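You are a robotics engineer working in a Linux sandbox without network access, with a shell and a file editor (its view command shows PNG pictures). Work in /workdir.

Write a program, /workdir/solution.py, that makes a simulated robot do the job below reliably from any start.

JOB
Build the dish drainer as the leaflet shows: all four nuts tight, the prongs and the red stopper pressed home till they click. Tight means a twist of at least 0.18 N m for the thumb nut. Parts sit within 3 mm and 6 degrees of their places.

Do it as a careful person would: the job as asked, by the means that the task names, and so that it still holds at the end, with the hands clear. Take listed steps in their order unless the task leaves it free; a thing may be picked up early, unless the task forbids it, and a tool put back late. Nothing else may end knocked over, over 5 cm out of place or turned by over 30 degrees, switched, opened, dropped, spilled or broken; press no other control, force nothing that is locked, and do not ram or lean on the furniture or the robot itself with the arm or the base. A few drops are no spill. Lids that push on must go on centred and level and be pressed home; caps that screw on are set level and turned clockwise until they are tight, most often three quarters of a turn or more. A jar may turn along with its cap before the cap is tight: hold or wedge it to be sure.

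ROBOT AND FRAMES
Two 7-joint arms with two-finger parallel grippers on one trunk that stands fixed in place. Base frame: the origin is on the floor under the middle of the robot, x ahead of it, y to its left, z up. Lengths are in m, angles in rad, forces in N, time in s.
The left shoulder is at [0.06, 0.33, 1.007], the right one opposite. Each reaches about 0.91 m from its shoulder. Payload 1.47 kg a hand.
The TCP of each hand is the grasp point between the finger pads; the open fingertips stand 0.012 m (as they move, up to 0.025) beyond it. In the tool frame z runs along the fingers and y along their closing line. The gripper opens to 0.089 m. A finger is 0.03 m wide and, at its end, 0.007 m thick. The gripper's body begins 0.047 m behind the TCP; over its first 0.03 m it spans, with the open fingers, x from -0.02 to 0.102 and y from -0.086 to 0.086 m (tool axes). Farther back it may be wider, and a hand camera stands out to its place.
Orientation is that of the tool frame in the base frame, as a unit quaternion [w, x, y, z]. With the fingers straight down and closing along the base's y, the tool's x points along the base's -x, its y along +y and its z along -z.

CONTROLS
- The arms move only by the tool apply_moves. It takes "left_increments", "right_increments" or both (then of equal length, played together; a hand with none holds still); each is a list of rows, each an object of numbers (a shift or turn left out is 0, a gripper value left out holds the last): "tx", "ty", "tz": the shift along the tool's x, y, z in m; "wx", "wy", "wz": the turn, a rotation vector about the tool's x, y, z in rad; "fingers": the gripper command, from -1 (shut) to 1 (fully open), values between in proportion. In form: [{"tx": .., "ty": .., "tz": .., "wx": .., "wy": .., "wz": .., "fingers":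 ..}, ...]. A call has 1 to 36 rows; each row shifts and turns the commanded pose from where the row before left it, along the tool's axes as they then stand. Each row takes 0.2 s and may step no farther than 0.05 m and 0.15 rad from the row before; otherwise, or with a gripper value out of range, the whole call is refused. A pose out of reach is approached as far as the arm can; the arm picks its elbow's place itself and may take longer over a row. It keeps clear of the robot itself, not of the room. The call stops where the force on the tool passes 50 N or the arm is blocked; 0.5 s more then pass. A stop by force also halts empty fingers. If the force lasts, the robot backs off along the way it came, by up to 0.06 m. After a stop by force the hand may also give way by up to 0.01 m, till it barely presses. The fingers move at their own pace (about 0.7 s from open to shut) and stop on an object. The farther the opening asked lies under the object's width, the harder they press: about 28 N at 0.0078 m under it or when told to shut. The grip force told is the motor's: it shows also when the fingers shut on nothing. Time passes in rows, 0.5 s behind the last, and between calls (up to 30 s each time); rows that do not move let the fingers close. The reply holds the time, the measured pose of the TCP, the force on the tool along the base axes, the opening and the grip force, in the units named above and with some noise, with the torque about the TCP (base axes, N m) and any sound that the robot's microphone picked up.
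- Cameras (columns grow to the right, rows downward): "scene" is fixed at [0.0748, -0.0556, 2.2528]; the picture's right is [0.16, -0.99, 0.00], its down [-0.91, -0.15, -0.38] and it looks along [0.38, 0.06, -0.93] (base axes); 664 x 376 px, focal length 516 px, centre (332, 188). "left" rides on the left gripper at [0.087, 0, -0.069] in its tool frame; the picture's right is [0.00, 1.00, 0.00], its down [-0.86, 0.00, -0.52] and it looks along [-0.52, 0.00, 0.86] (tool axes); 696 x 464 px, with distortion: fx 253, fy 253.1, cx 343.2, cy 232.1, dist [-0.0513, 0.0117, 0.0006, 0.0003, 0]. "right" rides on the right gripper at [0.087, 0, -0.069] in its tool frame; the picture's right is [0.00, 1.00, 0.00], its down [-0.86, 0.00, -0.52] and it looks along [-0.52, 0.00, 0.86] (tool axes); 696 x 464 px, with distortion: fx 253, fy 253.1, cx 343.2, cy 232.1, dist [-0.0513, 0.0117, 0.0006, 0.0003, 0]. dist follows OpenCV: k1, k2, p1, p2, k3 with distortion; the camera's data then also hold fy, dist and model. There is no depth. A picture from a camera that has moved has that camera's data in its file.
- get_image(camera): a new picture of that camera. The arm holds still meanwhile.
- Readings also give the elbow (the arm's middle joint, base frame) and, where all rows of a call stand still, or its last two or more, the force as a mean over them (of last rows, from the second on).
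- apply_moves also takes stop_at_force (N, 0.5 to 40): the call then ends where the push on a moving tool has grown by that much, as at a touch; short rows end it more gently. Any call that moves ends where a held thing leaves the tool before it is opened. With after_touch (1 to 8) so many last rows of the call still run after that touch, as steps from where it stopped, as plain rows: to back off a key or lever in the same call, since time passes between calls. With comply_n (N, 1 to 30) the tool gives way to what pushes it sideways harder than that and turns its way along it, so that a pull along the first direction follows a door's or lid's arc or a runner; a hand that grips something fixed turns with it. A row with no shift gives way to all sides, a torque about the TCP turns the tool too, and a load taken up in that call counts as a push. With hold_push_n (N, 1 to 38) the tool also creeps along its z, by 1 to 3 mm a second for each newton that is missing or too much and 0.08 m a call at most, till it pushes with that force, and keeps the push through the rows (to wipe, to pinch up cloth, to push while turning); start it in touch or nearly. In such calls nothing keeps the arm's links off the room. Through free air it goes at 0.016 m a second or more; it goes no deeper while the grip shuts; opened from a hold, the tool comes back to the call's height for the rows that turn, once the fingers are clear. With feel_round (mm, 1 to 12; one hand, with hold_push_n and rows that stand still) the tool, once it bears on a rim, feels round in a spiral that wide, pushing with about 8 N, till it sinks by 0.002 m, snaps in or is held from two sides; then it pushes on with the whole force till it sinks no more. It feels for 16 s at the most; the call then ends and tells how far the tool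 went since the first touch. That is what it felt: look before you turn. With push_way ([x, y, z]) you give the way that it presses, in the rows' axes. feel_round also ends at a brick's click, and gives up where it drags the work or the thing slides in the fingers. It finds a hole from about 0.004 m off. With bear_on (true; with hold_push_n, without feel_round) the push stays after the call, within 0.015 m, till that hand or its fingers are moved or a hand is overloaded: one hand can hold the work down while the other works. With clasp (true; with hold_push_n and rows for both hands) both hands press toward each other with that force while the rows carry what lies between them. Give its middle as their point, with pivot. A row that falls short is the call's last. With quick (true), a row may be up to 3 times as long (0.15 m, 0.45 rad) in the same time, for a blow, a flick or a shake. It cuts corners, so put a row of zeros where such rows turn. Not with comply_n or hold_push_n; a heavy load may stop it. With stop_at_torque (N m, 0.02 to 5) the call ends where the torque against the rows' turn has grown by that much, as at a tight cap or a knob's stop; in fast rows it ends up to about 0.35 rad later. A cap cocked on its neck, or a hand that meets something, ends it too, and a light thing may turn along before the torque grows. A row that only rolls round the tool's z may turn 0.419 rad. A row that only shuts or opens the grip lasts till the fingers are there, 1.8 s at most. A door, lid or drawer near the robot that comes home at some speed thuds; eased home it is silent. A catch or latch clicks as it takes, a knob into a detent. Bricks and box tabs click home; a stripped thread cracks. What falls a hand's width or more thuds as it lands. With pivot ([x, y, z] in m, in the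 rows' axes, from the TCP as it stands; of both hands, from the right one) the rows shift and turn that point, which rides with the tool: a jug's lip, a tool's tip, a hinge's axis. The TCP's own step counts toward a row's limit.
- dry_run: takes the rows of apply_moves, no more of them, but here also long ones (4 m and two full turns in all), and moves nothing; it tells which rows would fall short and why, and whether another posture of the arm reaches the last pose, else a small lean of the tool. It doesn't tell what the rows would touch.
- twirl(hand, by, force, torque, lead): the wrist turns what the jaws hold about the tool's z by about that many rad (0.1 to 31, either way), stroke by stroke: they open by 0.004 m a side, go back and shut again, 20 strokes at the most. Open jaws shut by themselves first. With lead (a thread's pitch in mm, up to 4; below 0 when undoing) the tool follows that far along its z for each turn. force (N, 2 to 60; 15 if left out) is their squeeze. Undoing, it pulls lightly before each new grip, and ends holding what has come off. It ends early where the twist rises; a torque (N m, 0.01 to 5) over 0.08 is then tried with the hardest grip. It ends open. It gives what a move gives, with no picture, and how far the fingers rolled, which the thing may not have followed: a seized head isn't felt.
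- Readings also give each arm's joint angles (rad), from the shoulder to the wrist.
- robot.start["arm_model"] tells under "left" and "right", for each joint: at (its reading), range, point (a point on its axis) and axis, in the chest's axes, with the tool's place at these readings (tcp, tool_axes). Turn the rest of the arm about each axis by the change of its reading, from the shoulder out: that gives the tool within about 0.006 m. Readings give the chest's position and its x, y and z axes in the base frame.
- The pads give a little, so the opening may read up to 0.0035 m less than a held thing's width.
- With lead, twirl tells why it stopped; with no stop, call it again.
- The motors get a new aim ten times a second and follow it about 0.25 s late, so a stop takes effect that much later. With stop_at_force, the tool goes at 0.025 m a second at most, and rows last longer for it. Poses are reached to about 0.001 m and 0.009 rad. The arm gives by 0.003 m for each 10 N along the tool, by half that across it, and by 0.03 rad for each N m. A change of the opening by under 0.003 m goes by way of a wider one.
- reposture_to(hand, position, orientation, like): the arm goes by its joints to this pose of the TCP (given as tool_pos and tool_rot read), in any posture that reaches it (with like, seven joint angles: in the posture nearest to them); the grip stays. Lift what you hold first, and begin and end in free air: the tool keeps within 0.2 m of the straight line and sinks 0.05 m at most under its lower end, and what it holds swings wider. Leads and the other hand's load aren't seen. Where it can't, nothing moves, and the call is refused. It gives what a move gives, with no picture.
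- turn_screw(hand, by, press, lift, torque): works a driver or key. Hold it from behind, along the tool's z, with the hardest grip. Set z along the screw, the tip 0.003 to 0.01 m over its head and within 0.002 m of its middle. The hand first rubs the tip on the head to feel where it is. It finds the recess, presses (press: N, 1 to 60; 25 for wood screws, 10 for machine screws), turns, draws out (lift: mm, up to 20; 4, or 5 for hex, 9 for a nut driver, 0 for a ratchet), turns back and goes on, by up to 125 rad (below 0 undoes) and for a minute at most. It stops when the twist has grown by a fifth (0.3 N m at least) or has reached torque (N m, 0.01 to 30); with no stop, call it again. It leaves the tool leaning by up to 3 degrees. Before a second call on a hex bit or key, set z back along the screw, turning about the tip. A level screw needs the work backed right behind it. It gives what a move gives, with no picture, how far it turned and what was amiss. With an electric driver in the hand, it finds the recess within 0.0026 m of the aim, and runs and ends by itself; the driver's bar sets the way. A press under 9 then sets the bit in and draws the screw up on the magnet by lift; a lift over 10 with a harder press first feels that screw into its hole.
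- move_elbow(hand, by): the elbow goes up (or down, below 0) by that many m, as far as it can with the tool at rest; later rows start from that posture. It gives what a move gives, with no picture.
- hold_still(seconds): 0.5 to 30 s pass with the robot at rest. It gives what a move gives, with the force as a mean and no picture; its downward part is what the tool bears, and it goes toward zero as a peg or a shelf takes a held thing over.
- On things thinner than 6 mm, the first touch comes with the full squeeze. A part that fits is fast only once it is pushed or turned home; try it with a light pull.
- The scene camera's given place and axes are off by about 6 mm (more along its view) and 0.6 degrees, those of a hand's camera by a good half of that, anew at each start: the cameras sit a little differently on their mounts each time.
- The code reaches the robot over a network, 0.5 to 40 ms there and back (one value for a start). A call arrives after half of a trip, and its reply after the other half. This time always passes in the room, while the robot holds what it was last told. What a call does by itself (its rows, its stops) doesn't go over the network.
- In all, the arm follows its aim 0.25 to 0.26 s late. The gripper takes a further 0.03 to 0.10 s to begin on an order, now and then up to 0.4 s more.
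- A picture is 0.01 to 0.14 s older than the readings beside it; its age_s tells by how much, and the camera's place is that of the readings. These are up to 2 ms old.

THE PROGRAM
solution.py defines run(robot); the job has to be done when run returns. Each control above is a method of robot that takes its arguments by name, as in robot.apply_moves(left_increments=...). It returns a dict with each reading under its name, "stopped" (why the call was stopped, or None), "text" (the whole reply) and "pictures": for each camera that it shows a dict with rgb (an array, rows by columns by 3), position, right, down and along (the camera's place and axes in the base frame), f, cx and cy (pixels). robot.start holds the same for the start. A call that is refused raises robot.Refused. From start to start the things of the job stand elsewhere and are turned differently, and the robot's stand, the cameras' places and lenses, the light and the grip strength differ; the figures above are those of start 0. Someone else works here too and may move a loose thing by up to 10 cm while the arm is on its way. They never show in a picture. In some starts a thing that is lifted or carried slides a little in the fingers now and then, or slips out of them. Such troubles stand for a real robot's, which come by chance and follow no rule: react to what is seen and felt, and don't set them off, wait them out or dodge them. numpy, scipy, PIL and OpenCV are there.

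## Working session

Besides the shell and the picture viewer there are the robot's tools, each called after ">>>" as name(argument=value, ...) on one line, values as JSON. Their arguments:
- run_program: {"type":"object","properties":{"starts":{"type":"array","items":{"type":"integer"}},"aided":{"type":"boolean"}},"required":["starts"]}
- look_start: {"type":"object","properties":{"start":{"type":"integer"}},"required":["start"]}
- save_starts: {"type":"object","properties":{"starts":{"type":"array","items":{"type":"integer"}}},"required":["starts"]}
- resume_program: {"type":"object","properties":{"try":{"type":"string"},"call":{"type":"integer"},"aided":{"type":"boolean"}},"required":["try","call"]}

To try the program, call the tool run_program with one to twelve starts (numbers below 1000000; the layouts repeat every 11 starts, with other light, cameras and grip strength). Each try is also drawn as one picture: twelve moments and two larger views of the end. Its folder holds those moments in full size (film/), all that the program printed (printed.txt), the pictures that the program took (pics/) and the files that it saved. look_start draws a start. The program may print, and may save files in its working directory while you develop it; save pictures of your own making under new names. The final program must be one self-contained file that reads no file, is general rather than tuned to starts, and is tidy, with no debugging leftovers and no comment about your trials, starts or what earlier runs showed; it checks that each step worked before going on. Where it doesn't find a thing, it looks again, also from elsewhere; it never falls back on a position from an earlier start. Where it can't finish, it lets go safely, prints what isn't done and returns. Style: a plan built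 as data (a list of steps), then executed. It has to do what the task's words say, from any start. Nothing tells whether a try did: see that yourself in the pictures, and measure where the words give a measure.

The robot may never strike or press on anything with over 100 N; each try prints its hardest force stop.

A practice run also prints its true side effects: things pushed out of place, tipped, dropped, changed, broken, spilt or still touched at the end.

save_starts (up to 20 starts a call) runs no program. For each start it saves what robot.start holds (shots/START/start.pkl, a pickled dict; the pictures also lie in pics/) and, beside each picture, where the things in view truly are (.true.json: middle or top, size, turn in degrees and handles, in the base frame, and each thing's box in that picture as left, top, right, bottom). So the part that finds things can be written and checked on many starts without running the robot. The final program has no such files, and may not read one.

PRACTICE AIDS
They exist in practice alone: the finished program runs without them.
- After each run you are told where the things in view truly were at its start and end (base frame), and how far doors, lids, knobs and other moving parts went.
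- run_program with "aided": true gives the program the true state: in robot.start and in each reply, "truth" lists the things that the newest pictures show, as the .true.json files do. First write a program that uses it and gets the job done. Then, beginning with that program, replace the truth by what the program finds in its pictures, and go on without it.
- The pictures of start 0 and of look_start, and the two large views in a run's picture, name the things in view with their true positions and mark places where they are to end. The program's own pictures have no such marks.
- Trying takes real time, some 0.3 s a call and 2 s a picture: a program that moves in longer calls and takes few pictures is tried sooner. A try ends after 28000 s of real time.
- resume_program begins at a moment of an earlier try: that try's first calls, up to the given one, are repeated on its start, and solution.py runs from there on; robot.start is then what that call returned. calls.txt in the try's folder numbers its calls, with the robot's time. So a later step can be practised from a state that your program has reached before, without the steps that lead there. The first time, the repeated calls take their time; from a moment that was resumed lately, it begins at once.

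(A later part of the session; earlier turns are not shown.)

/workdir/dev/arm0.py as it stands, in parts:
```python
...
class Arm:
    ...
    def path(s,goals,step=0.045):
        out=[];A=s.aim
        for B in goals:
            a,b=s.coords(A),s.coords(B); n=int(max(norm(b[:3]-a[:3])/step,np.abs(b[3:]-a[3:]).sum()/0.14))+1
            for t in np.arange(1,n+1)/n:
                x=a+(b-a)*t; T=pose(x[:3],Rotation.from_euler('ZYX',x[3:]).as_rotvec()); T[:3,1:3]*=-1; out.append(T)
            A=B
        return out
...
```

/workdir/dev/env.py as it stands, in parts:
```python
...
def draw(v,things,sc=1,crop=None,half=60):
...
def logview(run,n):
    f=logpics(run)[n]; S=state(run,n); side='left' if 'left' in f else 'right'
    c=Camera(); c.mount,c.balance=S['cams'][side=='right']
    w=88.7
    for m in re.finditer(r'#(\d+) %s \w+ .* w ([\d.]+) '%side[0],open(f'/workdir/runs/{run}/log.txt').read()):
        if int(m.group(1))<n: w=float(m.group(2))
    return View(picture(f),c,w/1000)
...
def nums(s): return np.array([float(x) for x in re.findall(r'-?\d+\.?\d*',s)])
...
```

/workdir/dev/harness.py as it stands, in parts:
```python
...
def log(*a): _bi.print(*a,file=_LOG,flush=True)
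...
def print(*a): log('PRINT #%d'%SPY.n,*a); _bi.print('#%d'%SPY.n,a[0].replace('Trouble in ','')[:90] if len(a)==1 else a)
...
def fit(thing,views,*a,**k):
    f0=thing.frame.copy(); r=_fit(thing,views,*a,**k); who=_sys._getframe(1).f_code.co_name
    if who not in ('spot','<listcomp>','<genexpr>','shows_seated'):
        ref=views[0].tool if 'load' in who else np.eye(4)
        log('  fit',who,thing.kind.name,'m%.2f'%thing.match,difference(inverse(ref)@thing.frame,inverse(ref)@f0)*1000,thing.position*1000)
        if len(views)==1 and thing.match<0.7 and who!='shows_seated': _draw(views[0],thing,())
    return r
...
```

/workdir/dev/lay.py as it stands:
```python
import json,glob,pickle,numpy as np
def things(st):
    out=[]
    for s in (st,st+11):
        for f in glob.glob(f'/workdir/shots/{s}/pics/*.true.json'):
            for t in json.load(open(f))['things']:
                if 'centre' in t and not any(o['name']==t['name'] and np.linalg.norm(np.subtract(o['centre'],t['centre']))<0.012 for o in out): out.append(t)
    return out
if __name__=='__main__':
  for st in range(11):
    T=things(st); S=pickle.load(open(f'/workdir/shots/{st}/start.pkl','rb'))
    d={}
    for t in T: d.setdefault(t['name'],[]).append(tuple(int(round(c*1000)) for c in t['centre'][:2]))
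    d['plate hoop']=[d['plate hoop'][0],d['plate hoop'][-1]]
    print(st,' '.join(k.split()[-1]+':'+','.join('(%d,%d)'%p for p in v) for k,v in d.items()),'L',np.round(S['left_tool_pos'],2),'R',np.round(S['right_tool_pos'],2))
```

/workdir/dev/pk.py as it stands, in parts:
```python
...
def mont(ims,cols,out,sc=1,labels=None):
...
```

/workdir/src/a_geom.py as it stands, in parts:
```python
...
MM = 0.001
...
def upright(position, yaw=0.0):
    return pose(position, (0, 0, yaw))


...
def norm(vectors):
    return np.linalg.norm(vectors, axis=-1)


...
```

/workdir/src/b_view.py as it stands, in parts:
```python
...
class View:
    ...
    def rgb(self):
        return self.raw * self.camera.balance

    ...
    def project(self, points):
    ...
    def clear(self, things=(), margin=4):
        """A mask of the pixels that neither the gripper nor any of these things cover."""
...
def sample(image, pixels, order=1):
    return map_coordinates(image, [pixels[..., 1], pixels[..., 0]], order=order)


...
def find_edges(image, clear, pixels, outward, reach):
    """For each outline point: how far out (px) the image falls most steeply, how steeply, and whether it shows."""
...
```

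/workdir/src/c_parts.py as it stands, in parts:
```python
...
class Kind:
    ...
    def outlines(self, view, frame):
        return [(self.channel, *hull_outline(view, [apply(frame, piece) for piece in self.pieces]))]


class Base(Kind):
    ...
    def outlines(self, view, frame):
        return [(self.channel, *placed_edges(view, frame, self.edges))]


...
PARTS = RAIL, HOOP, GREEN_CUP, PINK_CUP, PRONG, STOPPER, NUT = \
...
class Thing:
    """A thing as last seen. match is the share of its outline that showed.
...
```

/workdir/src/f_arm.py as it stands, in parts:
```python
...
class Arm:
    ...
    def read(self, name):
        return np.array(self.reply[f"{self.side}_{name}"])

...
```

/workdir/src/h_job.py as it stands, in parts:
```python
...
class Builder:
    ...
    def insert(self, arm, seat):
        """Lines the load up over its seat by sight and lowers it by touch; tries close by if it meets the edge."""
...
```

```bash
cd /workdir && cat dev/harness.py dev/env.py dev/lg.sh dev/t13.py dev/mkresume.py dev/x2.py
```

```text
# ---- dev harness
import time as _time, traceback as _tb, pickle as _pk
np.set_printoptions(precision=1,suppress=True,linewidth=220)
_LOG=open('log.txt','w'); _T0=_time.time()
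import builtins as _bi
def log(*a): _bi.print(*a,file=_LOG,flush=True)
class _Spy:
    def __init__(s,r): s.r=r; s.start=r.start; s.Refused=r.Refused; s.n=0; s.truth=r.start.get('truth')
    def __getattr__(s,name):
        f=getattr(s.r,name)
        def g(**k):
            try: r=f(**k)
            except s.r.Refused as e:
                log('   REFUSED',name,e); raise
            s.n+=1
            if r.get('truth'): s.truth=r['truth']
            if name=='get_image': log('   #%d pic'%s.n,k['camera']); r['pictures'][k['camera']]['n']=s.n; return r
            if name=='dry_run': return r
            side=k.get('hand') or ('left' if 'left_increments' in k else 'right')
            ex={a:v for a,v in r.items() if not a.startswith(('left_','right_','chest','stop')) and a not in('text','time','truth','pictures') and 'allow' not in a}
            o={a:v for a,v in k.items() if 'incre' not in a and a!='hand'}
            log('   #%d'%s.n,side[0],name[:5],len(k.get(side+'_increments',())),'t',r['time'],np.array(r[side+'_tool_pos'])*1000,'F',r[side+'_force'],'Tz',r[side+'_wrist_torque'][2],'w %.1f'%(r[side+'_width']*1000),r[side+'_finger_force'],'j',np.array(r[side+'_joint angles'])[[0,2,4,6]],o or '',('STOP '+r['stopped'][:110]) if r['stopped'] else '',ex or '')
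            return r
        return g
_run=run
def run(robot):
    global SPY
    SPY=_Spy(robot)
    try: _run(SPY)
    except Exception: log(_tb.format_exc()); print('CRASH',_tb.format_exc()[-300:])
    log('real',_time.time()-_T0)

def print(*a): log('PRINT #%d'%SPY.n,*a); _bi.print('#%d'%SPY.n,a[0].replace('Trouble in ','')[:90] if len(a)==1 else a)
import sys as _sys
_fit=fit
def _draw(v,t,hid):
    m=cv2.resize(np.clip(v.rgb*1.25,0,255).astype(np.uint8),None,fx=2,fy=2,interpolation=cv2.INTER_CUBIC); c=v.clear(hid)
    for ch,P,N in t.kind.outlines(v,t.frame):
        uv=v.project(P); f,s,ok=find_edges(v.rgb@np.float32(ch),c,uv,N,2)
        for (a,b),g,o in zip((uv+.5)*2-.5,(s>6)&(abs(f)<1),ok):
            if o: cv2.circle(m,(int(round(a)),int(round(b))),1,(0,255,0) if g else (255,0,255),-1)
    cv2.imwrite('d%04d_%s.jpg'%(SPY.n,t.kind.name[:4].strip()),m[...,::-1])
def fit(thing,views,*a,**k):
    f0=thing.frame.copy(); r=_fit(thing,views,*a,**k); who=_sys._getframe(1).f_code.co_name
    if who not in ('spot','<listcomp>','<genexpr>','shows_seated'):
        ref=views[0].tool if 'load' in who else np.eye(4)
        log('  fit',who,thing.kind.name,'m%.2f'%thing.match,difference(inverse(ref)@thing.frame,inverse(ref)@f0)*1000,thing.position*1000)
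        if len(views)==1 and thing.match<0.7 and who!='shows_seated': _draw(views[0],thing,())
    return r
def _wrap(cls,name,after=None):
    f=getattr(cls,name)
    def g(self,*a,**k):
        n0=SPY.n
        if cls is Builder and not after: log('>',name,*[(x.thing.kind.name,x.arm.side,x.thing.position*1000,'cost %.1f lean %.2f'%(x.cost,np.arcsin(x.grip[2,0]))) if isinstance(x,Carry) else x.name for x in a if isinstance(x,(Carry,Kind))])
        r=f(self,*a,**k)
        if after and (cls is World or SPY.n>n0): after(self,r,*a)
        return r
    setattr(cls,name,g)
def _state(B,r,*a):
    W=B.world
    if SPY.truth: log('  truth',[(t['name'][-5:],(apply(inverse(W.base.frame),t['centre'])*1000).round().astype(int).tolist(),round(t['yaw']-np.degrees(yaw_of(W.base.frame))),t['tilt']) for t in SPY.truth if 'centre' in t and a and norm(apply(inverse(W.base.frame),t['centre'])[:2]-a[-1][:2,3])<0.012])
    _pk.dump(dict(maps=(W.table,W.floor,W.ground) if not a else None,base=W.base.frame,leaflet=W.leaflet.frame,parts=[(PARTS.index(t.kind),t.frame,t.seat,t.match) for t in W.parts],cams=[(x.camera.mount,x.camera.balance) for x in B.arms],busy=B.busy and B.busy.side),open('s%04d.pkl'%SPY.n,'wb'))
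for _n in ('survey','draw_near','fit_part','tighten','straighten'): _wrap(Builder,_n,_state)
for _n in ('pick_up','set_down','insert','recover','look_around','look_over_table'): _wrap(Builder,_n)
_wrap(World,'spot',lambda W,r,kind,*a: log('  spot',kind.name,*['%s T%d s%.2f m%.2f'%(t.position*1000,np.degrees(tilt_of(t.frame)),t.score,t.match) for t in r]))

_NAMES={'rail':'rail','hoop':'hoop','nut':'nut','green cup':'cup','pink cup':'cup','prong':'prong','stopper':'stopper'}
def _inhand(B,r,arm,*a):
    t=B.load; c=apply(t.frame,[0,0,t.kind.height/2])
    ts=[x for x in SPY.truth or [] if _NAMES[t.kind.name] in x['name'] and 'centre' in x and norm(c-x['centre'])<0.05]
    if ts: log('  inhand',t.kind.name,'err(tool)',(np.array(ts[0]['centre'])-c)@arm.tool[:3,:3]*1000,'tilt',ts[0]['tilt'],'est %.1f'%np.degrees(tilt_of(t.frame)))
_cl=Builder.check_load
def _g(B,arm,*a):
    h=B.hold
    try: _cl(B,arm,*a)
    finally:
        d=difference(B.hold,h)*1000
        if norm(d[:3])>2.5 or norm(d[3:])>40: log('  SLIDE',B.load.kind.name,d)
        _inhand(B,0,arm)
Builder.check_load=_g

def _truths(B):
    W=B.world
    return [(t['name'][-4:].strip(),(apply(inverse(W.base.frame),t['centre'])*1000).round().astype(int).tolist(),t['tilt']) for t in SPY.truth or [] if 'centre' in t]
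_wrap(Builder,'inspect',lambda B,r: log('  FINAL',_truths(B)))
_wrap(Builder,'recover',lambda B,r: (log('  SEEN',[(t['name'][-4:],t['centre'],t['tilt']) for t in SPY.truth or [] if 'centre' in t and t['tilt']>4]),B.world.leaflet and _state(B,r)))
_ss=shows_seated
def shows_seated(t,v):
    r=_ss(t,v); s=_fit(Thing(t.kind,t.frame@t.slant),[v],SEAT_SPREAD*0.1)
    log('  seated',t.kind.name,r,'m%.2f'%s.match,difference(t.slant,pose())*1000); return r
import glob,json,os,sys,time,pickle
sys.path.insert(0,'/workdir/dev')
from pk import mont
for _f in sorted(glob.glob('/workdir/src/*.py')): exec(compile(open(_f).read(),_f,'exec'))
np.set_printoptions(precision=2,suppress=True,linewidth=200)
def picture(f):
    p=json.load(open(f[:-4]+'.json')); p['rgb']=cv2.imread(f)[...,::-1].copy(); return p
def survey_views(st,cams=None):
    if cams is None:
        cams={}
        for h in('left','right'):
            c=Camera(); c.mount,c.balance=pickle.load(open('/workdir/dev/cal9.pkl','rb'))[st,h]; cams[h]=c
    return {h:[View(picture(f),cams[h],0.0887) for f in sorted(glob.glob(f'/workdir/runs/009_start{st}/pics/*_{h}.png'))[1:]] for h in cams}
def draw(v,things,sc=1,crop=None,half=60):
    m=cv2.resize(np.clip(v.rgb*1.25,0,255).astype(np.uint8),None,fx=sc,fy=sc,interpolation=cv2.INTER_CUBIC)
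    for t in things:
        for ch,P,N in t.kind.outlines(v,t.frame):
            uv=v.project(P); f,s,ok=find_edges(v.rgb@np.float32(ch),v.clear(),uv,N,2)
            for (a,b),g,o in zip((uv+.5)*sc-.5,(s>6)&(abs(f)<1),ok):
                if o: cv2.circle(m,(int(round(a)),int(round(b))),int(sc>=2),(0,255,0) if g else (255,0,255),-1)
    if crop is not None:
        c=v.project(np.array(crop))*sc; m=cv2.getRectSubPix(m,(int(2*half*sc),)*2,(float(round(c[0]))+.5,float(round(c[1]))+.5))
    return m
import lay
def true_base(st):
    t=[t for t in lay.things(st%11) if t['name']=='drainer base'][0]; return upright([*t['centre'][:2],TABLE],np.radians(t['yaw']))
def run_views(run,n=8):
    cams={h:Camera() for h in('left','right')}
    fs=[f for f in sorted(glob.glob(f'/workdir/runs/{run}/pics/*.png'),key=lambda f:int(os.path.basename(f).split('_')[0])) if 'scene' not in f and '/000_' not in f][:n]
    vs=[View(picture(f),cams['left' if 'left' in f else 'right'],0.0887) for f in fs]
    for c in cams.values(): balance_colours(c,[v for v in vs[:8] if v.camera is c])
    return vs,list(cams.values())
def builder(st=0):
    class R: start=pickle.load(open(f'/workdir/shots/{st%11}/start.pkl','rb'))
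    return Builder(R)
import re
@lru_cache(None)
def logpics(run):
    ns=[int(m.group(1)) for m in re.finditer(r'#(\d+) pic',open(f'/workdir/runs/{run}/log.txt').read())]
    fs=[f for f in sorted(glob.glob(f'/workdir/runs/{run}/pics/*.png'),key=lambda f:int(os.path.basename(f).split('_')[0])) if '/000_' not in f]
    if len(fs)>len(ns): fs=fs[-len(ns):]
    return dict(zip(ns,fs))
def state(run,n):
    fs=sorted(glob.glob(f'/workdir/runs/{run}/s[0-9]*.pkl'))
    S=pickle.load(open(([f for f in fs if int(f[-8:-4])<=n] or fs[:1])[-1],'rb'))
    if S['maps'] is None: S['maps']=pickle.load(open(fs[0],'rb'))['maps']
    return S
def logview(run,n):
    f=logpics(run)[n]; S=state(run,n); side='left' if 'left' in f else 'right'
    c=Camera(); c.mount,c.balance=S['cams'][side=='right']
    w=88.7
    for m in re.finditer(r'#(\d+) %s \w+ .* w ([\d.]+) '%side[0],open(f'/workdir/runs/{run}/log.txt').read()):
        if int(m.group(1))<n: w=float(m.group(2))
    return View(picture(f),c,w/1000)
def world(run,n):
    S=state(run,n); W=World(); W.table,W.floor,W.ground=S['maps']; W.base=Thing(BASE,S['base']); W.leaflet=Thing(LEAFLET,S['leaflet'])
    for k,f,seat,m in S['parts']:
        t=Thing(PARTS[k],f); t.match=m; t.seat=seat; W.parts.append(t)
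    return W
def nums(s): return np.array([float(x) for x in re.findall(r'-?\d+\.?\d*',s)])
def inhands(run,name):
    L=open(f'/workdir/runs/{run}/log.txt').read().split('\n'); out=[]
    for i,l in enumerate(L):
        if l.startswith('  inhand '+name):
            n=int(re.search(r'#(\d+) pic',' '.join(L[i-6:i][::-1])).group(1)); v=logview(run,n); k=[p for p in PARTS if p.name==name][0]
            e=nums(l); p=nums(L[i-1])[-3:]*MM
            out.append((n,v,p+v.tool[:3,:3]@e[:3]*MM,e[3],p))
    return out
#!/bin/bash
# lg.sh run from to : compact log lines between two calls
awk -v a=$2 -v b=$3 '/^   #/{n=substr($1,2)+0} n>=a&&n<=b' /workdir/runs/$1/log.txt | grep -v ' pic ' | sed -E "s/ apply / /; s/ t [0-9.]+ / /; s/ j \[[^]]*\]//; s/stopped in row ([0-9]+) \([a-z]+ hand\): the force on the tool changed by as much as was asked.*(measured one|short of it|back)[^{]*/r\1 /; s/stopped in row ([0-9]+) \([a-z]+ hand\): the (force|torque) (on the tool changed|grew)[^{]*/r\1 /; s/stopped in row ([0-9]+) \([a-z]+ hand\):/r\1/; s/; the commanded[^{]*//; s/'stop_at_//; s/ +/ /g" | cut -c1-${4:-170}
from env import *
# survey perception on recorded runs
_s=World.spot
def sp(W,kind,*a):
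    t0=time.time(); r=_s(W,kind,*a); print(' ',kind.name[:4],*['%d%s'%(t.match*100,'(%d,%d,%d T%d)'%(*t.middle*1000,np.degrees(tilt_of(t.frame))) if tilt_of(t.frame)>.13 or t.match<.6 or t.position[2]>.75 else '') for t in r],'%ds'%(time.time()-t0),end=''); return r
World.spot=sp
WS=pickle.load(open('dev/worlds.pkl','rb'))
for a in sys.argv[1:]:
    print(a,end='')
    if '_' in a:
        run,*r=a.split(':'); W=world(run,int(r[0]) if r else 0); P=logpics(run)
        last=min(int(f[-8:-4]) for f in glob.glob(f'runs/{run}/s[0-9]*.pkl'))
        vs=[logview(run,n) for n in P if (int(r[0])<=n<=int(r[1]) if r else n<=last)][-16:]
    else:
        st=int(a); V=survey_views(st); vs=V['left']+V['right']; W=World(); d=WS[st]; W.table,W.floor,W.ground=d[:3]; W.base=Thing(BASE,d[3]); W.leaflet=Thing(LEAFLET,d[4]); r=[]
    if r:
        k=[p for p in PARTS if p.name.startswith(r[2])][0]; W.parts=[t for t in W.parts if t.kind is not k or t.seat is not None]; W.update(vs,around(np.array(eval(r[3])),0.25),[k])
    else: W.parts=[]; W.update(vs,WORK_AREA)
    print(' =',len(W.parts),flush=True)
import sys,glob,pickle,base64,zlib
run,call=sys.argv[1],int(sys.argv[2])
fs=sorted(glob.glob(f'/workdir/runs/{run}/s[0-9]*.pkl'))
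S=pickle.load(open([f for f in fs if int(f[-8:-4])<=call][-1],'rb'))
if S['maps'] is None: S['maps']=[pickle.load(open(f,'rb')) for f in fs[:2]][0]['maps']
print('\n_STATE=%r\n_FIRST=%d'%(base64.b64encode(zlib.compress(pickle.dumps(S))).decode(),call))
print('''
def restore(robot):
    import base64,zlib
    S=_pk.loads(zlib.decompress(base64.b64decode(_STATE))); robot.n=_FIRST
    B=Builder(robot); W=B.world
    W.table,W.floor,W.ground=S['maps']; W.base=Thing(BASE,S['base']); W.leaflet=Thing(LEAFLET,S['leaflet'])
    plan=assembly_plan(); seats=[s.arguments[-1] for s in plan if s.arguments]
    for k,f,seat,m in S['parts']:
        t=Thing(PARTS[k],f); t.match=m; t.seat=None if seat is None else min(seats,key=lambda s:norm(s[:3,3]-seat[:3,3])); W.parts.append(t)
    for a,(m,b) in zip(B.arms,S['cams']):
        a.camera.mount,a.camera.balance=m,b
        if a.side==S['busy']: B.busy=a
    return B,plan
''')

def _run(robot):
    B,plan=restore(robot); W=B.world; W.base.match=1; arm=B.arms[1]
    rnd=np.random.default_rng(1)
    v=arm.look(); B.check_base(v); mount=Thing(SOCKETS,W.base.frame); fit(mount,[v],reaches=(3,2,2))
    seat=mount.frame@SEATS[HOOP][2]
    if seat[:3,0]@arm.tool[:3,0]<0: seat=seat@spin(np.pi)
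    bank0=np.sign((inverse(seat)@arm.tool)[1,2])*0.3
    def G(bank,dy=0,yaw=0,dz=0): return seat@shift(0,dy,HOOP.top+dz)@spin(yaw)@pose(rotvec=(bank,0,0))@tool_pose((0,0,0),0)@shift(z=HOOP.grip_depth-fingertip(HOOP.width))
    log('START',difference(G(bank0),arm.tool)*1000)
    def truth():
        return sorted([(round((apply(inverse(seat),t['centre'])*1000)[1],1),t['tilt'],t['yaw']) for t in SPY.truth if 'hoop' in t['name'] and norm(apply(inverse(W.base.frame),t['centre'])[:2])<0.16])
    def off():
        p=inverse(seat)@arm.tool@shift(z=fingertip(HOOP.width)-HOOP.grip_depth)
        return 'dy %.1f dz %.1f yaw %.3f Tz %.2f Fz %.1f'%(p[1,3]*1000,(p[2,3]-HOOP.top)*1000,yaw_of(p),arm.read('wrist_torque')[2],arm.read('force')[2])
    def turn(angles,**k):
        c=shift(*(arm.aim@shift(z=fingertip(HOOP.width)-HOOP.grip_depth))[:3,3])
        return arm.follow([c@spin(a)@inverse(c)@arm.aim for a in angles],**k)
    V={'a':(bank0,0,0,0),'b':(bank0,8,0,0.07),'g':(bank0,0,0,0.012),'c':(0,0,0,0),'d':(0,8,0,0.07),'e':(0,8,0,0),'f':(0,0,1.5,0),'h':(0,0,1.5,0.012)}
    fails=Counter(); tries=Counter(); arm.grip(0.009); n=0
    for rnd_no in range(30):
        for name,(bank,w,press,back) in V.items():
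            if fails[name]>=2+tries[name]//8 and fails[name]>min(fails[k] for k in V): continue
            if n>=64: break
            n+=1
            dy=0 if rnd_no<5 else rnd.choice([-1,0,1])*MM
            s=rnd.choice([-1,1])
            arm.follow(arm.between(arm.aim,G(bank))+[G(bank)],0.008)
            arm.follow([G(bank,s*k*MM) for k in (4,8,9,4)]+[G(bank,dy,0,2.5*MM)])
            arm.settle(G(bank,dy),[0])
            if not w: arm.grip(0)
            if press: arm.follow([shift(z=-press*MM)@arm.aim])
            if w: turn(np.r_[0.04,0.08+0.008*np.arange(14)],stop_at_torque=0.1)
            else: turn(np.arange(1,13)*0.005,stop_at_torque=0.16)
            o1=off()
            if back: turn(-np.linspace(0,back,2+int(back/0.015))[1:])
            o2=off()
            arm.send([fingers_row(0.02 if not bank else 0.017)]+[{}]*5,arm.aim)
            t=truth(); me=min(t,key=lambda x:abs(x[0])); bad=me[1]>2
            tries[name]+=1; fails[name]+=bad
            log('TRIAL',name,'s',s,o1,'|',o2 if back else '','->',t,'BAD' if bad else 'ok')
    print(str({k:(fails[k],tries[k]) for k in V}).replace(' ','').replace("'",''))
    arm.follow(arm.between(arm.aim,G(0))+[G(0)],0.008)
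    for s in (0,1,-1):
        if s:
            y=min(truth(),key=lambda x:abs(x[0]))[0]*2.1*MM
            arm.go(G(0,y,0,0.03),opening=0.018); arm.descend(G(0,y)); arm.follow([G(0,y),G(0,0),G(0,s*4*MM),G(0,s*9*MM)],0.008)
        arm.grip(0.016); arm.go(shift(z=0.03)@arm.aim)
        for bank in (0,bank0): arm.go(G(bank,0,0,0.033)); arm.look(); log('VIEW',s,bank,truth())
```

```bash
cd /workdir && dev/lg.sh 017_start158 775 830 200 | head -120
```

```text
 #775 r 7 [ 641.7 -479.8 937.9] F [-0.3, 0.0, 0.4] Tz -0.01 w 44.4 0.0 
 #776 r 7 [ 644.5 -475.7 914. ] F [0.0, 0.1, 0.5] Tz -0.02 w 44.4 0.0 
 #777 r 7 [ 646.4 -474.1 890.6] F [0.2, 0.4, -0.1] Tz -0.02 w 44.4 0.1 
 fit relocate stopper m0.91 [ 0.3 0.4 0. 0. -0. 0.1] [ 644.9 -463.5 741.4]
 #779 r 10 [ 646.8 -472.8 791.4] F [0.0, -0.6, -1.2] Tz 0.0 w 44.4 0.2 {force': 8} 
 fit relocate stopper m0.80 [ 0.2 -0.3 0. 0. 0. 0.8] [ 645.2 -463.8 741.4]
 #781 r 1 [ 645.6 -473.3 786.8] F [-1.0, 0.5, 0.3] Tz 0.01 w 44.4 0.1 
 #782 r 4 [ 646.5 -472.8 772.2] F [-0.6, 0.7, -0.3] Tz 0.01 w 44.4 0.1 {force': 5} 
 #783 r 1 [ 646.3 -473.3 772.1] F [0.3, 0.6, -0.9] Tz 0.03 w 24.0 27.9 
 #784 r 11 [ 645.2 -472.8 802.4] F [0.3, 0.0, -0.5] Tz 0.0 w 24.0 28.0 {force': 3.5} 
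> insert
 #785 r 4 [ 647.1 -475.1 900.2] F [0.3, 0.5, -0.6] Tz -0.02 w 23.5 28.2 
 #786 r 7 [ 594. -288.3 897.3] F [0.3, -0.1, 0.1] Tz 0.03 w 23.5 27.8 
 #787 r 7 [ 542.9 -102.1 896. ] F [0.2, 0.8, 0.1] Tz -0.05 w 23.5 27.8 
 fit check_load stopper m0.67 [-0.3 -0.4 -0.2 0.1 -0.2 0.1] [ 535. -101.5 865. ]
 fit check_base base m0.96 [-0.4 0.4 0. 0. 0. -0.1] [624.7 22.6 740. ]
 #789 r 10 [ 542.8 -101.5 797.8] F [-0.1, -0.1, -0.5] Tz -0.01 w 23.5 27.1 {force': 8} 
 fit check_load stopper m0.73 [-0.3 -0.3 0.8 0.1 3.2 0. ] [ 534.5 -100.7 766. ]
 fit check_base base m0.85 [0.3 0.4 0. 0. 0. 0.6] [624.9 23. 740. ]
 #791 r 1 [ 544.9 -103.4 796.4] F [-0.2, 0.3, -0.6] Tz -0.01 w 23.5 27.7 
 #792 r 1 [ 544.8 -102.9 792.9] F [0.1, -0.1, 0.4] Tz -0.01 w 23.5 27.8 
 #793 r 1 [ 545.1 -103.3 791.5] F [-0.4, 0.2, -0.2] Tz 0.03 w 23.5 28.0 
 #794 r 9 [ 545.2 -103.2 787. ] F [-1.1, 0.5, 0.2] Tz 0.03 w 23.5 27.8 {force': 4} STOP r5 
 #795 r 4 [ 544.9 -104.2 798.1] F [-0.9, -0.9, 0.3] Tz -0.02 w 23.5 28.0 {force': 3.5} 
 fit check_load stopper m0.70 [ 0. 0.2 0.1 -0.1 0.9 -0. ] [ 536.5 -103.4 766.3]
 SLIDE stopper [ 2.6 0. -1.9 0.5 73.1 -0. ]
PRINT #796 Trouble in fitting stopper 1 of 1: the stopper slid in the fingers
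> recover
 #797 r 7 [ 544.2 -103.9 818.7] F [0.2, -0.9, 0.3] Tz 0.01 w 23.5 28.3 {force': 3.5} 
> set_down
 #798 r 3 [ 545.8 -103.8 898. ] F [0.0, 0.1, -0.5] Tz -0.02 w 23.5 27.9 
 #799 r 7 [ 595.5 -291.5 896. ] F [-0.1, 0.5, 0.6] Tz 0.0 w 23.5 27.8 
 #800 r 7 [ 645.4 -476.5 896.1] F [-0.1, -0.1, 0.1] Tz 0.01 w 23.5 28.4 
 #801 r 9 [ 646.9 -475.3 806.4] F [0.3, 0.2, 0.8] Tz 0.0 w 23.5 28.2 {force': 8} 
 #802 r 1 [ 644.9 -473.4 799.1] F [-0.5, 0.1, 0.7] Tz -0.02 w 23.5 27.9 
 #803 r 1 [ 645. -473.5 799.3] F [-0.3, -0.1, 0.5] Tz -0.03 w 23.5 27.9 
 #804 r 1 [ 644.4 -473. 795.2] F [0.1, -0.7, -0.1] Tz 0.0 w 23.5 28.1 
 #805 r 14 [ 644.3 -472.3 771.2] F [0.0, 0.6, 0.6] Tz -0.01 w 23.5 28.4 {force': 4} STOP r11 
 #806 r 1 [ 643.3 -471.8 771.4] F [-0.9, 0.5, -0.3] Tz -0.03 w 33.4 0.1 
 #807 r 4 [ 645.2 -472.4 892.3] F [-0.1, -0.7, -0.3] Tz -0.06 w 33.4 0.1 
 SEEN []
 truth []
 #808 r 4 [ 592.8 -452.4 923.1] F [-0.5, -0.1, -0.1] Tz 0.0 w 33.4 0.0 
 #809 r 7 [ 485.7 -410.7 981.2] F [0.2, 0.5, -0.6] Tz -0.04 w 33.4 0.2 
 #810 r 7 [ 380.7 -369.1 1039.4] F [-1.4, 1.0, 0.1] Tz -0.01 w 33.4 0.1 
 #811 l 4 [468.6 292.3 988.6] F [0.4, 0.1, 0.3] Tz 0.02 w 13.8 0.1 
 #812 l 7 [652.9 132.3 888.7] F [0.6, 0.7, 1.2] Tz 0.05 w 13.8 0.1 
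> look_around
 fit check_base base m0.89 [ 0. -1.1 0. 0. 0. -0.7] [625. 21.9 740. ]
 seated hoop True m0.81 [ -0.4 0.6 -0.2 15.6 -11.4 11.9]
 #814 l 2 [651.2 131.6 890.7] F [-0.6, 0.4, -0.4] Tz -0.02 w 13.8 0.0 
 #815 l 6 [651.4 133.5 863. ] F [0.2, 0.2, -0.1] Tz -0.03 w 13.8 0.0 {force': 4} 
 #816 l 1 [652.8 134.1 864.6] F [0.1, 1.0, -0.4] Tz 0.0 w 8.4 0.0 
 #817 l 1 [654.2 132.1 861.6] F [0.4, 0.4, 0.4] Tz 0.05 w 8.4 0.0 
 #818 l 16 [654.3 133.3 862.1] F [0.2, 1.1, 1.0] Tz -0.39 w 9.2 15.2 {torque': 0.1} STOP r15 
 #819 l 1 [654.2 133.3 862. ] F [0.3, 0.0, 1.0] Tz 0.0 w 14.9 0.0 
 #820 l 2 [654.5 132.9 891.5] F [-0.5, 0.4, -0.2] Tz -0.03 w 14.9 0.1 
> look_around
 fit check_base base m0.89 [-0.2 0.1 0. 0. 0. 0.1] [624.8 22. 740. ]
 seated hoop True m0.94 [-1.2 0.2 0.1 -2.1 1.1 10.3]
 truth [(' hoop', [-112, 27, 67], 1, 0)]
 #822 l 3 [653.7 101.9 891.4] F [0.0, 0.7, 0.5] Tz 0.02 w 14.9 0.0 
> look_around
 fit check_base base m0.90 [ 0. -0.4 0. 0. 0. -0.4] [624.8 21.6 740. ]
 seated hoop True m0.72 [-0. 0.9 -0.5 36.5 -7.2 10. ]
 #824 l 2 [653.5 99.6 891.4] F [0.0, -0.3, 0.3] Tz 0.01 w 14.9 0.1 
 #825 l 6 [653.5 99.7 861.6] F [-0.9, -0.4, -0.4] Tz 0.01 w 14.9 0.0 {force': 4} 
 #826 l 1 [653.9 100.7 865. ] F [-0.2, 0.3, -0.8] Tz -0.04 w 8.1 0.1 
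 #827 l 1 [653.3 102.2 861.4] F [0.4, 0.2, 0.0] Tz 0.01 w 8.1 0.0 
 #828 l 16 [653.2 102.2 860.3] F [0.8, 0.3, -0.1] Tz -0.1 w 10.2 3.1 {torque': 0.1} STOP r16 
 #829 l 1 [653.2 102.2 860.4] F [0.2, -0.2, -0.2] Tz 0.01 w 13.9 0.1 
 #830 l 2 [651.5 102.8 890.8] F [-0.2, 0.6, -0.8] Tz 0.0 w 13.9 0.1 
```

```bash
cd /workdir && grep -n -E "spot stopper|pick_up \('stopper|PRINT" runs/017_start158/log.txt | cut -c1-200; cat > tmp/v1.py <<'E'
import sys; sys.path.insert(0,'/workdir/dev')
from env import *
run='017_start158'
ims=[]
for n,p in ((778,(644.9,-463.5,741.4)),(780,(645.2,-463.8,741.4)),(788,(535,-101.5,865)),(790,(534.5,-100.7,766)),(796,(536.5,-103.4,766.3))):
    v=logview(run,n); t=Thing(STOPPER,upright(np.array(p)*MM))
    ims.append(draw(v,[t],3,t.middle,60))
for n,p in ((778,(644.9,-463.5,741.4)),(780,(645.2,-463.8,741.4)),(788,(535,-101.5,865)),(790,(534.5,-100.7,766)),(796,(536.5,-103.4,766.3))):
    v=logview(run,n); t=Thing(STOPPER,upright(np.array(p)*MM))
    ims.append(draw(v,[],3,t.middle,60))
mont(ims,5,'tmp/a.png',1)
E
python tmp/v1.py; cat dev/pk.py
```

```text
82:  spot stopper [ 645.5 -473.   745.1] T50 s0.90 m0.87
1079:  spot stopper [ 644.6 -463.9  741.4] T3 s0.91 m0.85
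1080:> pick_up ('stopper', 'right', array([ 644.6, -463.9,  741.4]), 'cost 0.8 lean 0.00')
1113:PRINT #796 Trouble in fitting stopper 1 of 1: the stopper slid in the fingers
1256:  spot stopper [ 642.3 -460.7  741.4] T2 s0.92 m0.79
1257:> pick_up ('stopper', 'right', array([ 642.3, -460.7,  741.4]), 'cost 1.1 lean 0.00')
1281:PRINT #909 Trouble in fitting stopper 1 of 1: the right hand was stopped on its way down
1316:  spot stopper [ 519.5 -128.8  769.2] T178 s0.83 m0.70
1447:  spot stopper [ 519.9 -127.5  748.5] T9 s0.81 m0.69
1448:> pick_up ('stopper', 'right', array([ 519.9, -127.5,  748.5]), 'cost 3.7 lean 0.00')
1462:PRINT #1037 Trouble in fitting stopper 1 of 1: the stopper didn't come free
1498:  spot stopper [ 517.8 -127.4  764.8] T176 s0.81 m0.68
1530:PRINT #1089 Trouble in straightening hoop 2 of 6: the fingers met something beside the hoop
1542:PRINT #1094 Trouble in straightening hoop 2 of 6: the fingers met something beside the hoop
1554:PRINT #1099 Trouble in straightening hoop 2 of 6: the fingers met something beside the hoop
1566:PRINT #1104 Trouble in straightening hoop 2 of 6: the fingers met something beside the hoop
1612:PRINT #1129 Trouble in straightening hoop 4 of 6: the fingers met something beside the hoop
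1641:PRINT #1144 Trouble in straightening hoop 5 of 6: the fingers met something beside the hoop
1717:  spot stopper [ 517.9 -127.8  765. ] T175 s0.81 m0.64
1718:> pick_up ('stopper', 'left', array([ 517.9, -127.8,  765. ]), 'cost 8.7 lean 0.52')
1734:PRINT #1207 Trouble in fitting stopper 1 of 1: the fingers missed the stopper
1769:  spot stopper [ 520.3 -128.3  764.9] T176 s0.81 m0.60
1784:PRINT #1248 Trouble in straightening hoop 1 of 6: the fingers met something beside the hoop
1796:PRINT #1253 Trouble in straightening hoop 1 of 6: the fingers met something beside the hoop
1825:PRINT #1268 Trouble in straightening hoop 2 of 6: the fingers met something beside the hoop
1837:PRINT #1273 Trouble in straightening hoop 2 of 6: the fingers met something beside the hoop
1849:PRINT #1278 Trouble in straightening hoop 2 of 6: the fingers met something beside the hoop
1861:PRINT #1283 Trouble in straightening hoop 2 of 6: the fingers met something beside the hoop
1865:PRINT #1286 Not done: straightening hoop 2 of 6, fitting hoop 3 of 6, straightening hoop 3 of 6, fitting hoop 4 of 6, straightening hoop 4 of 6, fitting hoop 5 of 6, straightening hoop 5 of 6, fi
import pickle,glob,numpy as np,cv2
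def load(d): return [pickle.load(open(f,'rb')) for f in sorted(glob.glob(d+'/p*.pkl'))]
def mont(ims,cols,out,sc=1,labels=None):
    ims=[cv2.resize(m,None,fx=sc,fy=sc,interpolation=cv2.INTER_CUBIC if sc>1 else cv2.INTER_AREA) for m in ims]
    ims=[m if m.ndim==3 else cv2.cvtColor(m,cv2.COLOR_GRAY2RGB) for m in ims]
    H=max(m.shape[0] for m in ims);W=max(m.shape[1] for m in ims)
    rows=(len(ims)+cols-1)//cols
    o=np.zeros((rows*H,cols*W,3),np.uint8)
    for i,m in enumerate(ims):
        m=np.ascontiguousarray(m); cv2.putText(m,str(labels[i] if labels is not None else i),(3,14),0,0.5,(255,255,0),1)
        o[i//cols*H:i//cols*H+m.shape[0],i%cols*W:i%cols*W+m.shape[1]]=m
    cv2.imwrite(out,o[...,::-1])
```

View /workdir/tmp/a.png

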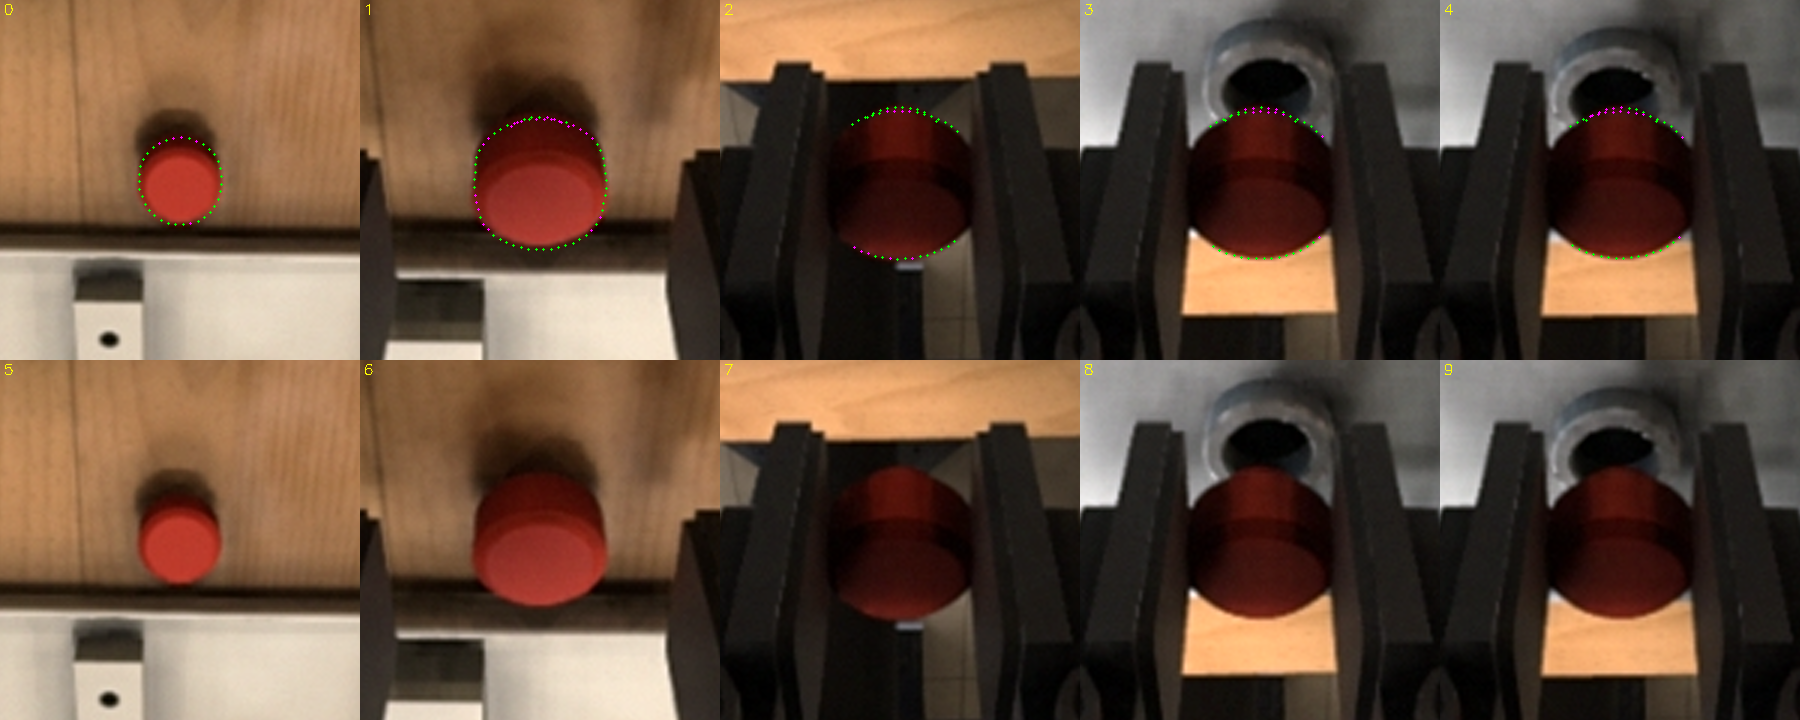

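```bash
cd /workdir && ls runs | tr '\n' ' '; nproc; cat > dev/t17.py <<'E'
from env import *
from multiprocessing import Pool
# relocate: match vs lit-aware match
def one(run):
    out=[]; n=0
    L=open(f'runs/{run}/log.txt').read().split('\n')
    for i,l in enumerate(L):
        m=re.match(r'   #(\d+) pic',l)
        if m: n=int(m.group(1))
        m=re.match(r'  fit relocate (nut|stopper|green cup|pink cup|prong) m([\d.]+)',l)
        if m:
            k=[p for p in PARTS if p.name==m.group(1)][0]; x=nums(l.split('m'+m.group(2))[1]); p=(x[-3:]-x[:3])*MM
            v=logview(run,n); t=fit(Thing(k,upright(p)),[v],0.4*k.spread)
            ch,P,N=k.outlines(v,t.frame)[0]; uv=v.project(P); f,s,ok=find_edges(v.rgb@np.float32(ch),v.clear(),uv,N,2)
            sc=max(1,0.2/norm(v.eye-t.middle))
            good=(s>6)*np.clip(1.5-abs(f)/sc,0,1)*ok
            lev=sample(v.rgb.max(2),uv+4*N)
            r=[good.sum()/max((ok*np.maximum(good,lev>d)).sum(),15) for d in (0,40,60,80)]
            out.append((k.name,run,n,float(m.group(2)),t.match,*r,sc))
    return out
runs=[os.path.basename(r) for r in sorted(glob.glob('runs/01[4-7]_*')) if os.path.exists(r+'/log.txt') and glob.glob(r+'/s[0-9]*.pkl')]
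def safe(r):
    try: return one(r)
    except Exception as e: print(r,e); return []
with Pool(4) as P: R=sum(P.map(safe,runs),[])
for k in ('nut','stopper','green cup','pink cup','prong'):
    X=sorted([r for r in R if r[0]==k],key=lambda r:r[3]); print(k,len(X))
    for r in X[:22 if k=='nut' else 6]: print('  ',r[1][-3:],r[2],*['%.2f'%x for x in r[3:]])
E
python dev/t17.py
```

```text
002_start1 003_start0 004_start0 005_start18 005_start29 005_start7 006_start18 006_start29 006_start7 007_start18 007_start29 007_start7 008_start29 008_start40 008_start7 009_start110 009_start111 009_start112 009_start113 009_start114 009_start115 009_start116 009_start117 009_start118 009_start119 009_start120 010_start122 010_start129 011_start122 011_start129 012_start122 013_start122 014_start130 014_start131 014_start132 014_start133 014_start134 014_start135 014_start136 014_start137 014_start138 014_start139 014_start140 015_start143 015_start149 016_start143 017_start154 017_start155 017_start156 017_start157 017_start158 017_start159 017_start160 017_start161 017_start162 017_start163 017_start164 017_start165 2
nut 205
   157 399 0.00 0.00 0.00 0.00 0.00 0.00 1.44
   164 272 0.00 0.00 0.00 0.00 0.00 0.00 1.44
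   165 318 0.00 0.00 0.00 0.00 0.00 0.00 1.43
   154 405 0.23 0.21 0.27 0.27 0.27 0.51 1.39
   164 558 0.33 0.30 0.49 0.74 0.87 0.88 1.49
   161 803 0.38 0.38 0.46 0.96 0.99 1.00 1.45
   161 657 0.39 0.39 0.49 0.96 0.98 0.99 1.45
   163 541 0.39 0.12 0.16 0.33 0.37 0.40 1.60
   161 755 0.40 0.40 0.47 0.97 0.99 1.00 1.45
   161 465 0.41 0.41 0.48 0.98 1.00 1.00 1.45
   162 414 0.41 0.09 0.10 0.12 0.12 0.12 1.45
   164 798 0.41 0.41 0.54 0.85 0.95 0.97 1.48
   161 513 0.42 0.42 0.52 0.97 0.98 1.00 1.46
   161 608 0.42 0.40 0.50 0.97 0.99 1.00 1.45
   161 705 0.44 0.44 0.52 0.97 0.99 0.99 1.43
   164 655 0.44 0.44 0.55 0.86 0.94 0.95 1.50
   136 270 0.45 0.59 0.59 0.59 0.59 0.68 1.00
   160 488 0.45 0.15 0.15 0.17 0.20 0.20 1.55
   164 459 0.45 0.45 0.56 0.85 0.94 0.94 1.51
   136 274 0.46 0.39 0.51 0.51 0.65 0.65 1.42
   161 561 0.47 0.47 0.57 0.97 0.99 0.99 1.46
   164 507 0.47 0.47 0.57 0.89 0.97 0.98 1.51
stopper 35
   138 668 0.50 0.88 0.96 0.98 0.99 1.00 1.37
   158 1032 0.54 0.63 0.78 0.80 0.89 0.94 1.39
   158 1201 0.56 0.04 0.04 0.04 0.05 0.07 1.03
   138 680 0.58 0.99 1.00 1.00 1.00 1.00 1.35
   158 897 0.73 0.77 0.77 0.79 0.93 0.97 1.00
   138 559 0.75 0.60 0.71 0.75 0.89 0.98 1.37
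green cup 17
   160 983 0.69 0.71 0.79 0.80 0.86 0.88 1.32
   138 727 0.70 0.65 0.70 0.71 0.80 0.89 1.23
   138 696 0.74 0.72 0.77 0.77 0.82 0.84 1.23
   138 694 0.75 0.73 0.74 0.74 0.82 0.85 1.04
   138 826 0.75 0.76 0.77 0.77 0.81 0.88 1.06
   158 73 0.75 0.75 0.83 0.84 0.89 0.95 1.29
pink cup 16
   138 41 0.00 0.00 0.00 0.00 0.00 0.00 1.23
   160 71 0.00 0.00 0.00 0.00 0.00 0.00 1.31
   159 814 0.78 0.76 0.78 0.81 0.87 0.95 1.22
   160 108 0.78 0.79 0.84 0.86 0.90 0.96 1.32
   149 69 0.80 0.80 0.86 0.86 0.87 0.88 1.23
   160 1003 0.82 0.83 0.91 0.91 0.91 0.92 1.32
prong 22
   160 1070 0.82 0.82 0.85 0.85 0.85 0.85 1.22
   160 1026 0.84 0.85 0.88 0.88 0.88 0.88 1.23
   160 1048 0.86 0.86 0.88 0.88 0.88 0.88 1.22
   133 41 0.88 0.87 0.90 0.90 0.98 0.98 1.24
   155 69 0.89 0.90 0.91 0.91 0.99 1.00 1.05
   155 71 0.89 0.89 0.90 0.90 0.92 1.00 1.21
```

```bash
cd /workdir && for r in runs/01[457]_*; do echo "$(basename $r | sed 's/_start/ /'): $(grep -E '^  spot stopper' $r/log.txt | head -3 | sed -E 's/  spot stopper//; s/ +/ /g' | tr '\n' '|')"; done | cut -c1-170; grep -h -E '^  spot nut' runs/017_*/log.txt | grep -E 'T[1-9]' | sed -E 's/ +/ /g' | cut -c1-200 | head -20
```

```text
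014 130: 
014 131:  [ 861.7 -239.3 740. ] s0.69 m0.93|
014 132:  [ 397.8 -374.7 740. ] s0.75 m0.89|
014 133:  [ 574.7 -416.4 744. ] s0.84 m0.92| [ 574.7 -416.3 744. ] s0.91 m0.98| [ 574.8 -416. 744. ] s0.93 m0.96|
014 134: 
014 135: 
014 136:  [ 645.8 -465. 740. ] s0.78 m0.90| [ 645.6 -464.7 740. ] s0.69 m0.98| [ 645.2 -465.2 740. ] s0.68 m0.95|
014 137: 
014 138:  [ 764. -477.1 740. ] s0.71 m0.59| [ 767.6 -475.7 740. ] s0.85 m0.82| [ 767.7 -477.2 740. ] s0.83 m0.67|
014 139: 
014 140: 
015 143:  [ 396.8 -375.8 740. ] T0 s0.76 m0.95|
015 149:  [ 760.3 -477.8 745.5] T50 s0.80 m0.80|
017 154:  [ 397.2 -375.1 740. ] T0 s0.77 m0.94|
017 155:  [ 575.4 -422.8 749.4] T48 s0.91 m0.92|
017 156:  [363.5 -77.7 740. ] T0 s0.74 m0.94|
017 157:  [ 329.3 -546.8 745.8] T57 s0.88 m0.89|
017 158:  [ 645.5 -473. 745.1] T50 s0.90 m0.87| [ 644.6 -463.9 741.4] T3 s0.91 m0.85| [ 642.3 -460.7 741.4] T2 s0.92 m0.79|
017 159:  [ 720.1 -295. 744. ] T49 s0.92 m0.77| [ 712.7 -293.3 742.3] T2 s0.93 m0.76|
017 160:  [ 760.3 -478.6 745.4] T51 s0.78 m0.85| [ 760.2 -477.9 744.8] T47 s0.87 m0.85| [ 670.2 -302.6 745.4] T1 s0.90 m0.89|
017 161:  [ 223.1 -240.4 744.7] T49 s0.84 m0.73|
017 162:  [ 507.1 -283.1 745.8] T3 s0.86 m0.92|
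017 163:  [ 694.1 -450.9 745.5] T50 s0.90 m0.89| [ 687. -450.3 761.8] T177 s0.92 m0.91| [ 492.8 -451.5 752. ] T88 s0.83 m0.85|
017 164:  [ 866.6 -244.3 745.2] T49 s0.85 m0.81|
017 165:  [ 398.2 -375. 741.7] T3 s0.89 m0.90|
 spot nut [822. 321.1 758.7] T176 s0.84 m0.69
 spot nut [822.2 321.7 759.4] T174 s0.85 m0.76
 spot nut [516.5 487.3 763.6] T177 s0.90 m0.74
 spot nut [500.3 314.6 755.7] T88 s0.83 m0.84
 spot nut [524.4 472.5 740. ] T0 s0.66 m0.92 [661.3 398.6 759.9] T172 s0.87 m0.64
 spot nut [366.2 312. 744. ] T0 s0.67 m0.77 [500.8 386.1 762.8] T178 s0.95 m0.70
 spot nut [525.8 473. 740. ] T0 s0.83 m0.76 [500.4 385.3 744. ] T0 s0.60 m0.77 [663.5 397. 759. ] T178 s0.86 m0.70
 spot nut [525.4 473.1 740. ] T0 s0.83 m0.77 [500.4 385.3 744. ] T0 s0.60 m0.77 [663.3 396.9 759.2] T178 s0.85 m0.71
 spot nut [528.6 473. 740. ] T0 s0.83 m0.76 [500. 385.4 763.5] T176 s0.93 m0.74 [663.1 397.1 759.3] T178 s0.86 m0.74
 spot nut [500.2 384.7 742.7] T3 s0.96 m0.76 [366.2 311.4 763.3] T177 s0.97 m0.75 [528.4 473.3 740. ] T0 s0.70 m0.71 [662. 397.7 740. ] T0 s0.40 m0.55
 spot nut [528.5 472.9 740. ] T0 s0.83 m0.76 [499.6 385.8 763.5] T174 s0.93 m0.75 [663.2 397.2 759. ] T178 s0.86 m0.70
 spot nut [529.1 472.8 740. ] T0 s0.82 m0.80 [500.6 385.3 744. ] T0 s0.61 m0.79 [663.7 397.1 759.3] T177 s0.86 m0.70
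 spot nut [492.1 389. 764.2] T176 s0.96 m0.70
 spot nut [502.8 444.9 763.4] T176 s0.93 m0.76 [374.3 330.5 759.8] T176 s0.90 m0.72
 spot nut [503.7 444.8 744. ] T0 s0.75 m0.89 [372.9 329.2 759.4] T172 s0.86 m0.69
 spot nut [374.5 329.6 739.4] T2 s0.90 m0.72
 spot nut [609. 418.8 744. ] T0 s0.74 m0.78 [549.5 418.3 744. ] T0 s0.71 m0.79 [675.1 438.1 763.1] T178 s0.94 m0.70 [458.4 420.5 740. ] T0 s0.67 m0.73
 spot nut [458.2 420.6 740. ] T0 s0.78 m0.80 [549.4 418.9 763.1] T177 s0.95 m0.73
 spot nut [676.7 427.1 763. ] T176 s0.94 m0.82 [596.9 380.2 763. ] T178 s0.92 m0.76
 spot nut [470.2 245.3 762.9] T177 s0.95 m0.86 [596.9 380.5 762.3] T176 s0.92 m0.74
```

```bash
cd /workdir && cat > dev/sets.py <<'E'
from env import *
def spot_calls(run,name):
    """(n of the last picture, logged text) for each spot call"""
    n=0; out=[]
    for l in open(f'runs/{run}/log.txt'):
        m=re.match(r'   #(\d+) pic',l)
        if m: n=int(m.group(1)); ns.append(n)
        if l.startswith('> look_around') and out or not n: ns=[]
        if l.startswith('  spot '+name): out.append((list(ns),l.strip()))
    return out
E
cat > tmp/v1.py <<'E'
import sys; sys.path.insert(0,'/workdir/dev')
from sets import *
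ims=[]
for run in ('017_start158','017_start159','017_start160','017_start163'):
    ns,l=spot_calls(run,'stopper')[1]; p=nums(l)[:3]*MM; p[2]=0.75; print(ns,l)
    for n in ns[-5:]: ims.append(draw(logview(run,n),[],6,p,25))
mont(ims,5,'tmp/a.png',1)
E
python tmp/v1.py
```

```text
[756, 764, 767, 770, 773] spot stopper [ 644.6 -463.9  741.4] T3 s0.91 m0.85
[751, 754, 757, 760, 763] spot stopper [ 712.7 -293.3  742.3] T2 s0.93 m0.76
[873, 876, 879, 882, 885] spot stopper [ 760.2 -477.9  744.8] T47 s0.87 m0.85
[953, 961, 964, 967, 970] spot stopper [ 687.  -450.3  761.8] T177 s0.92 m0.91
```

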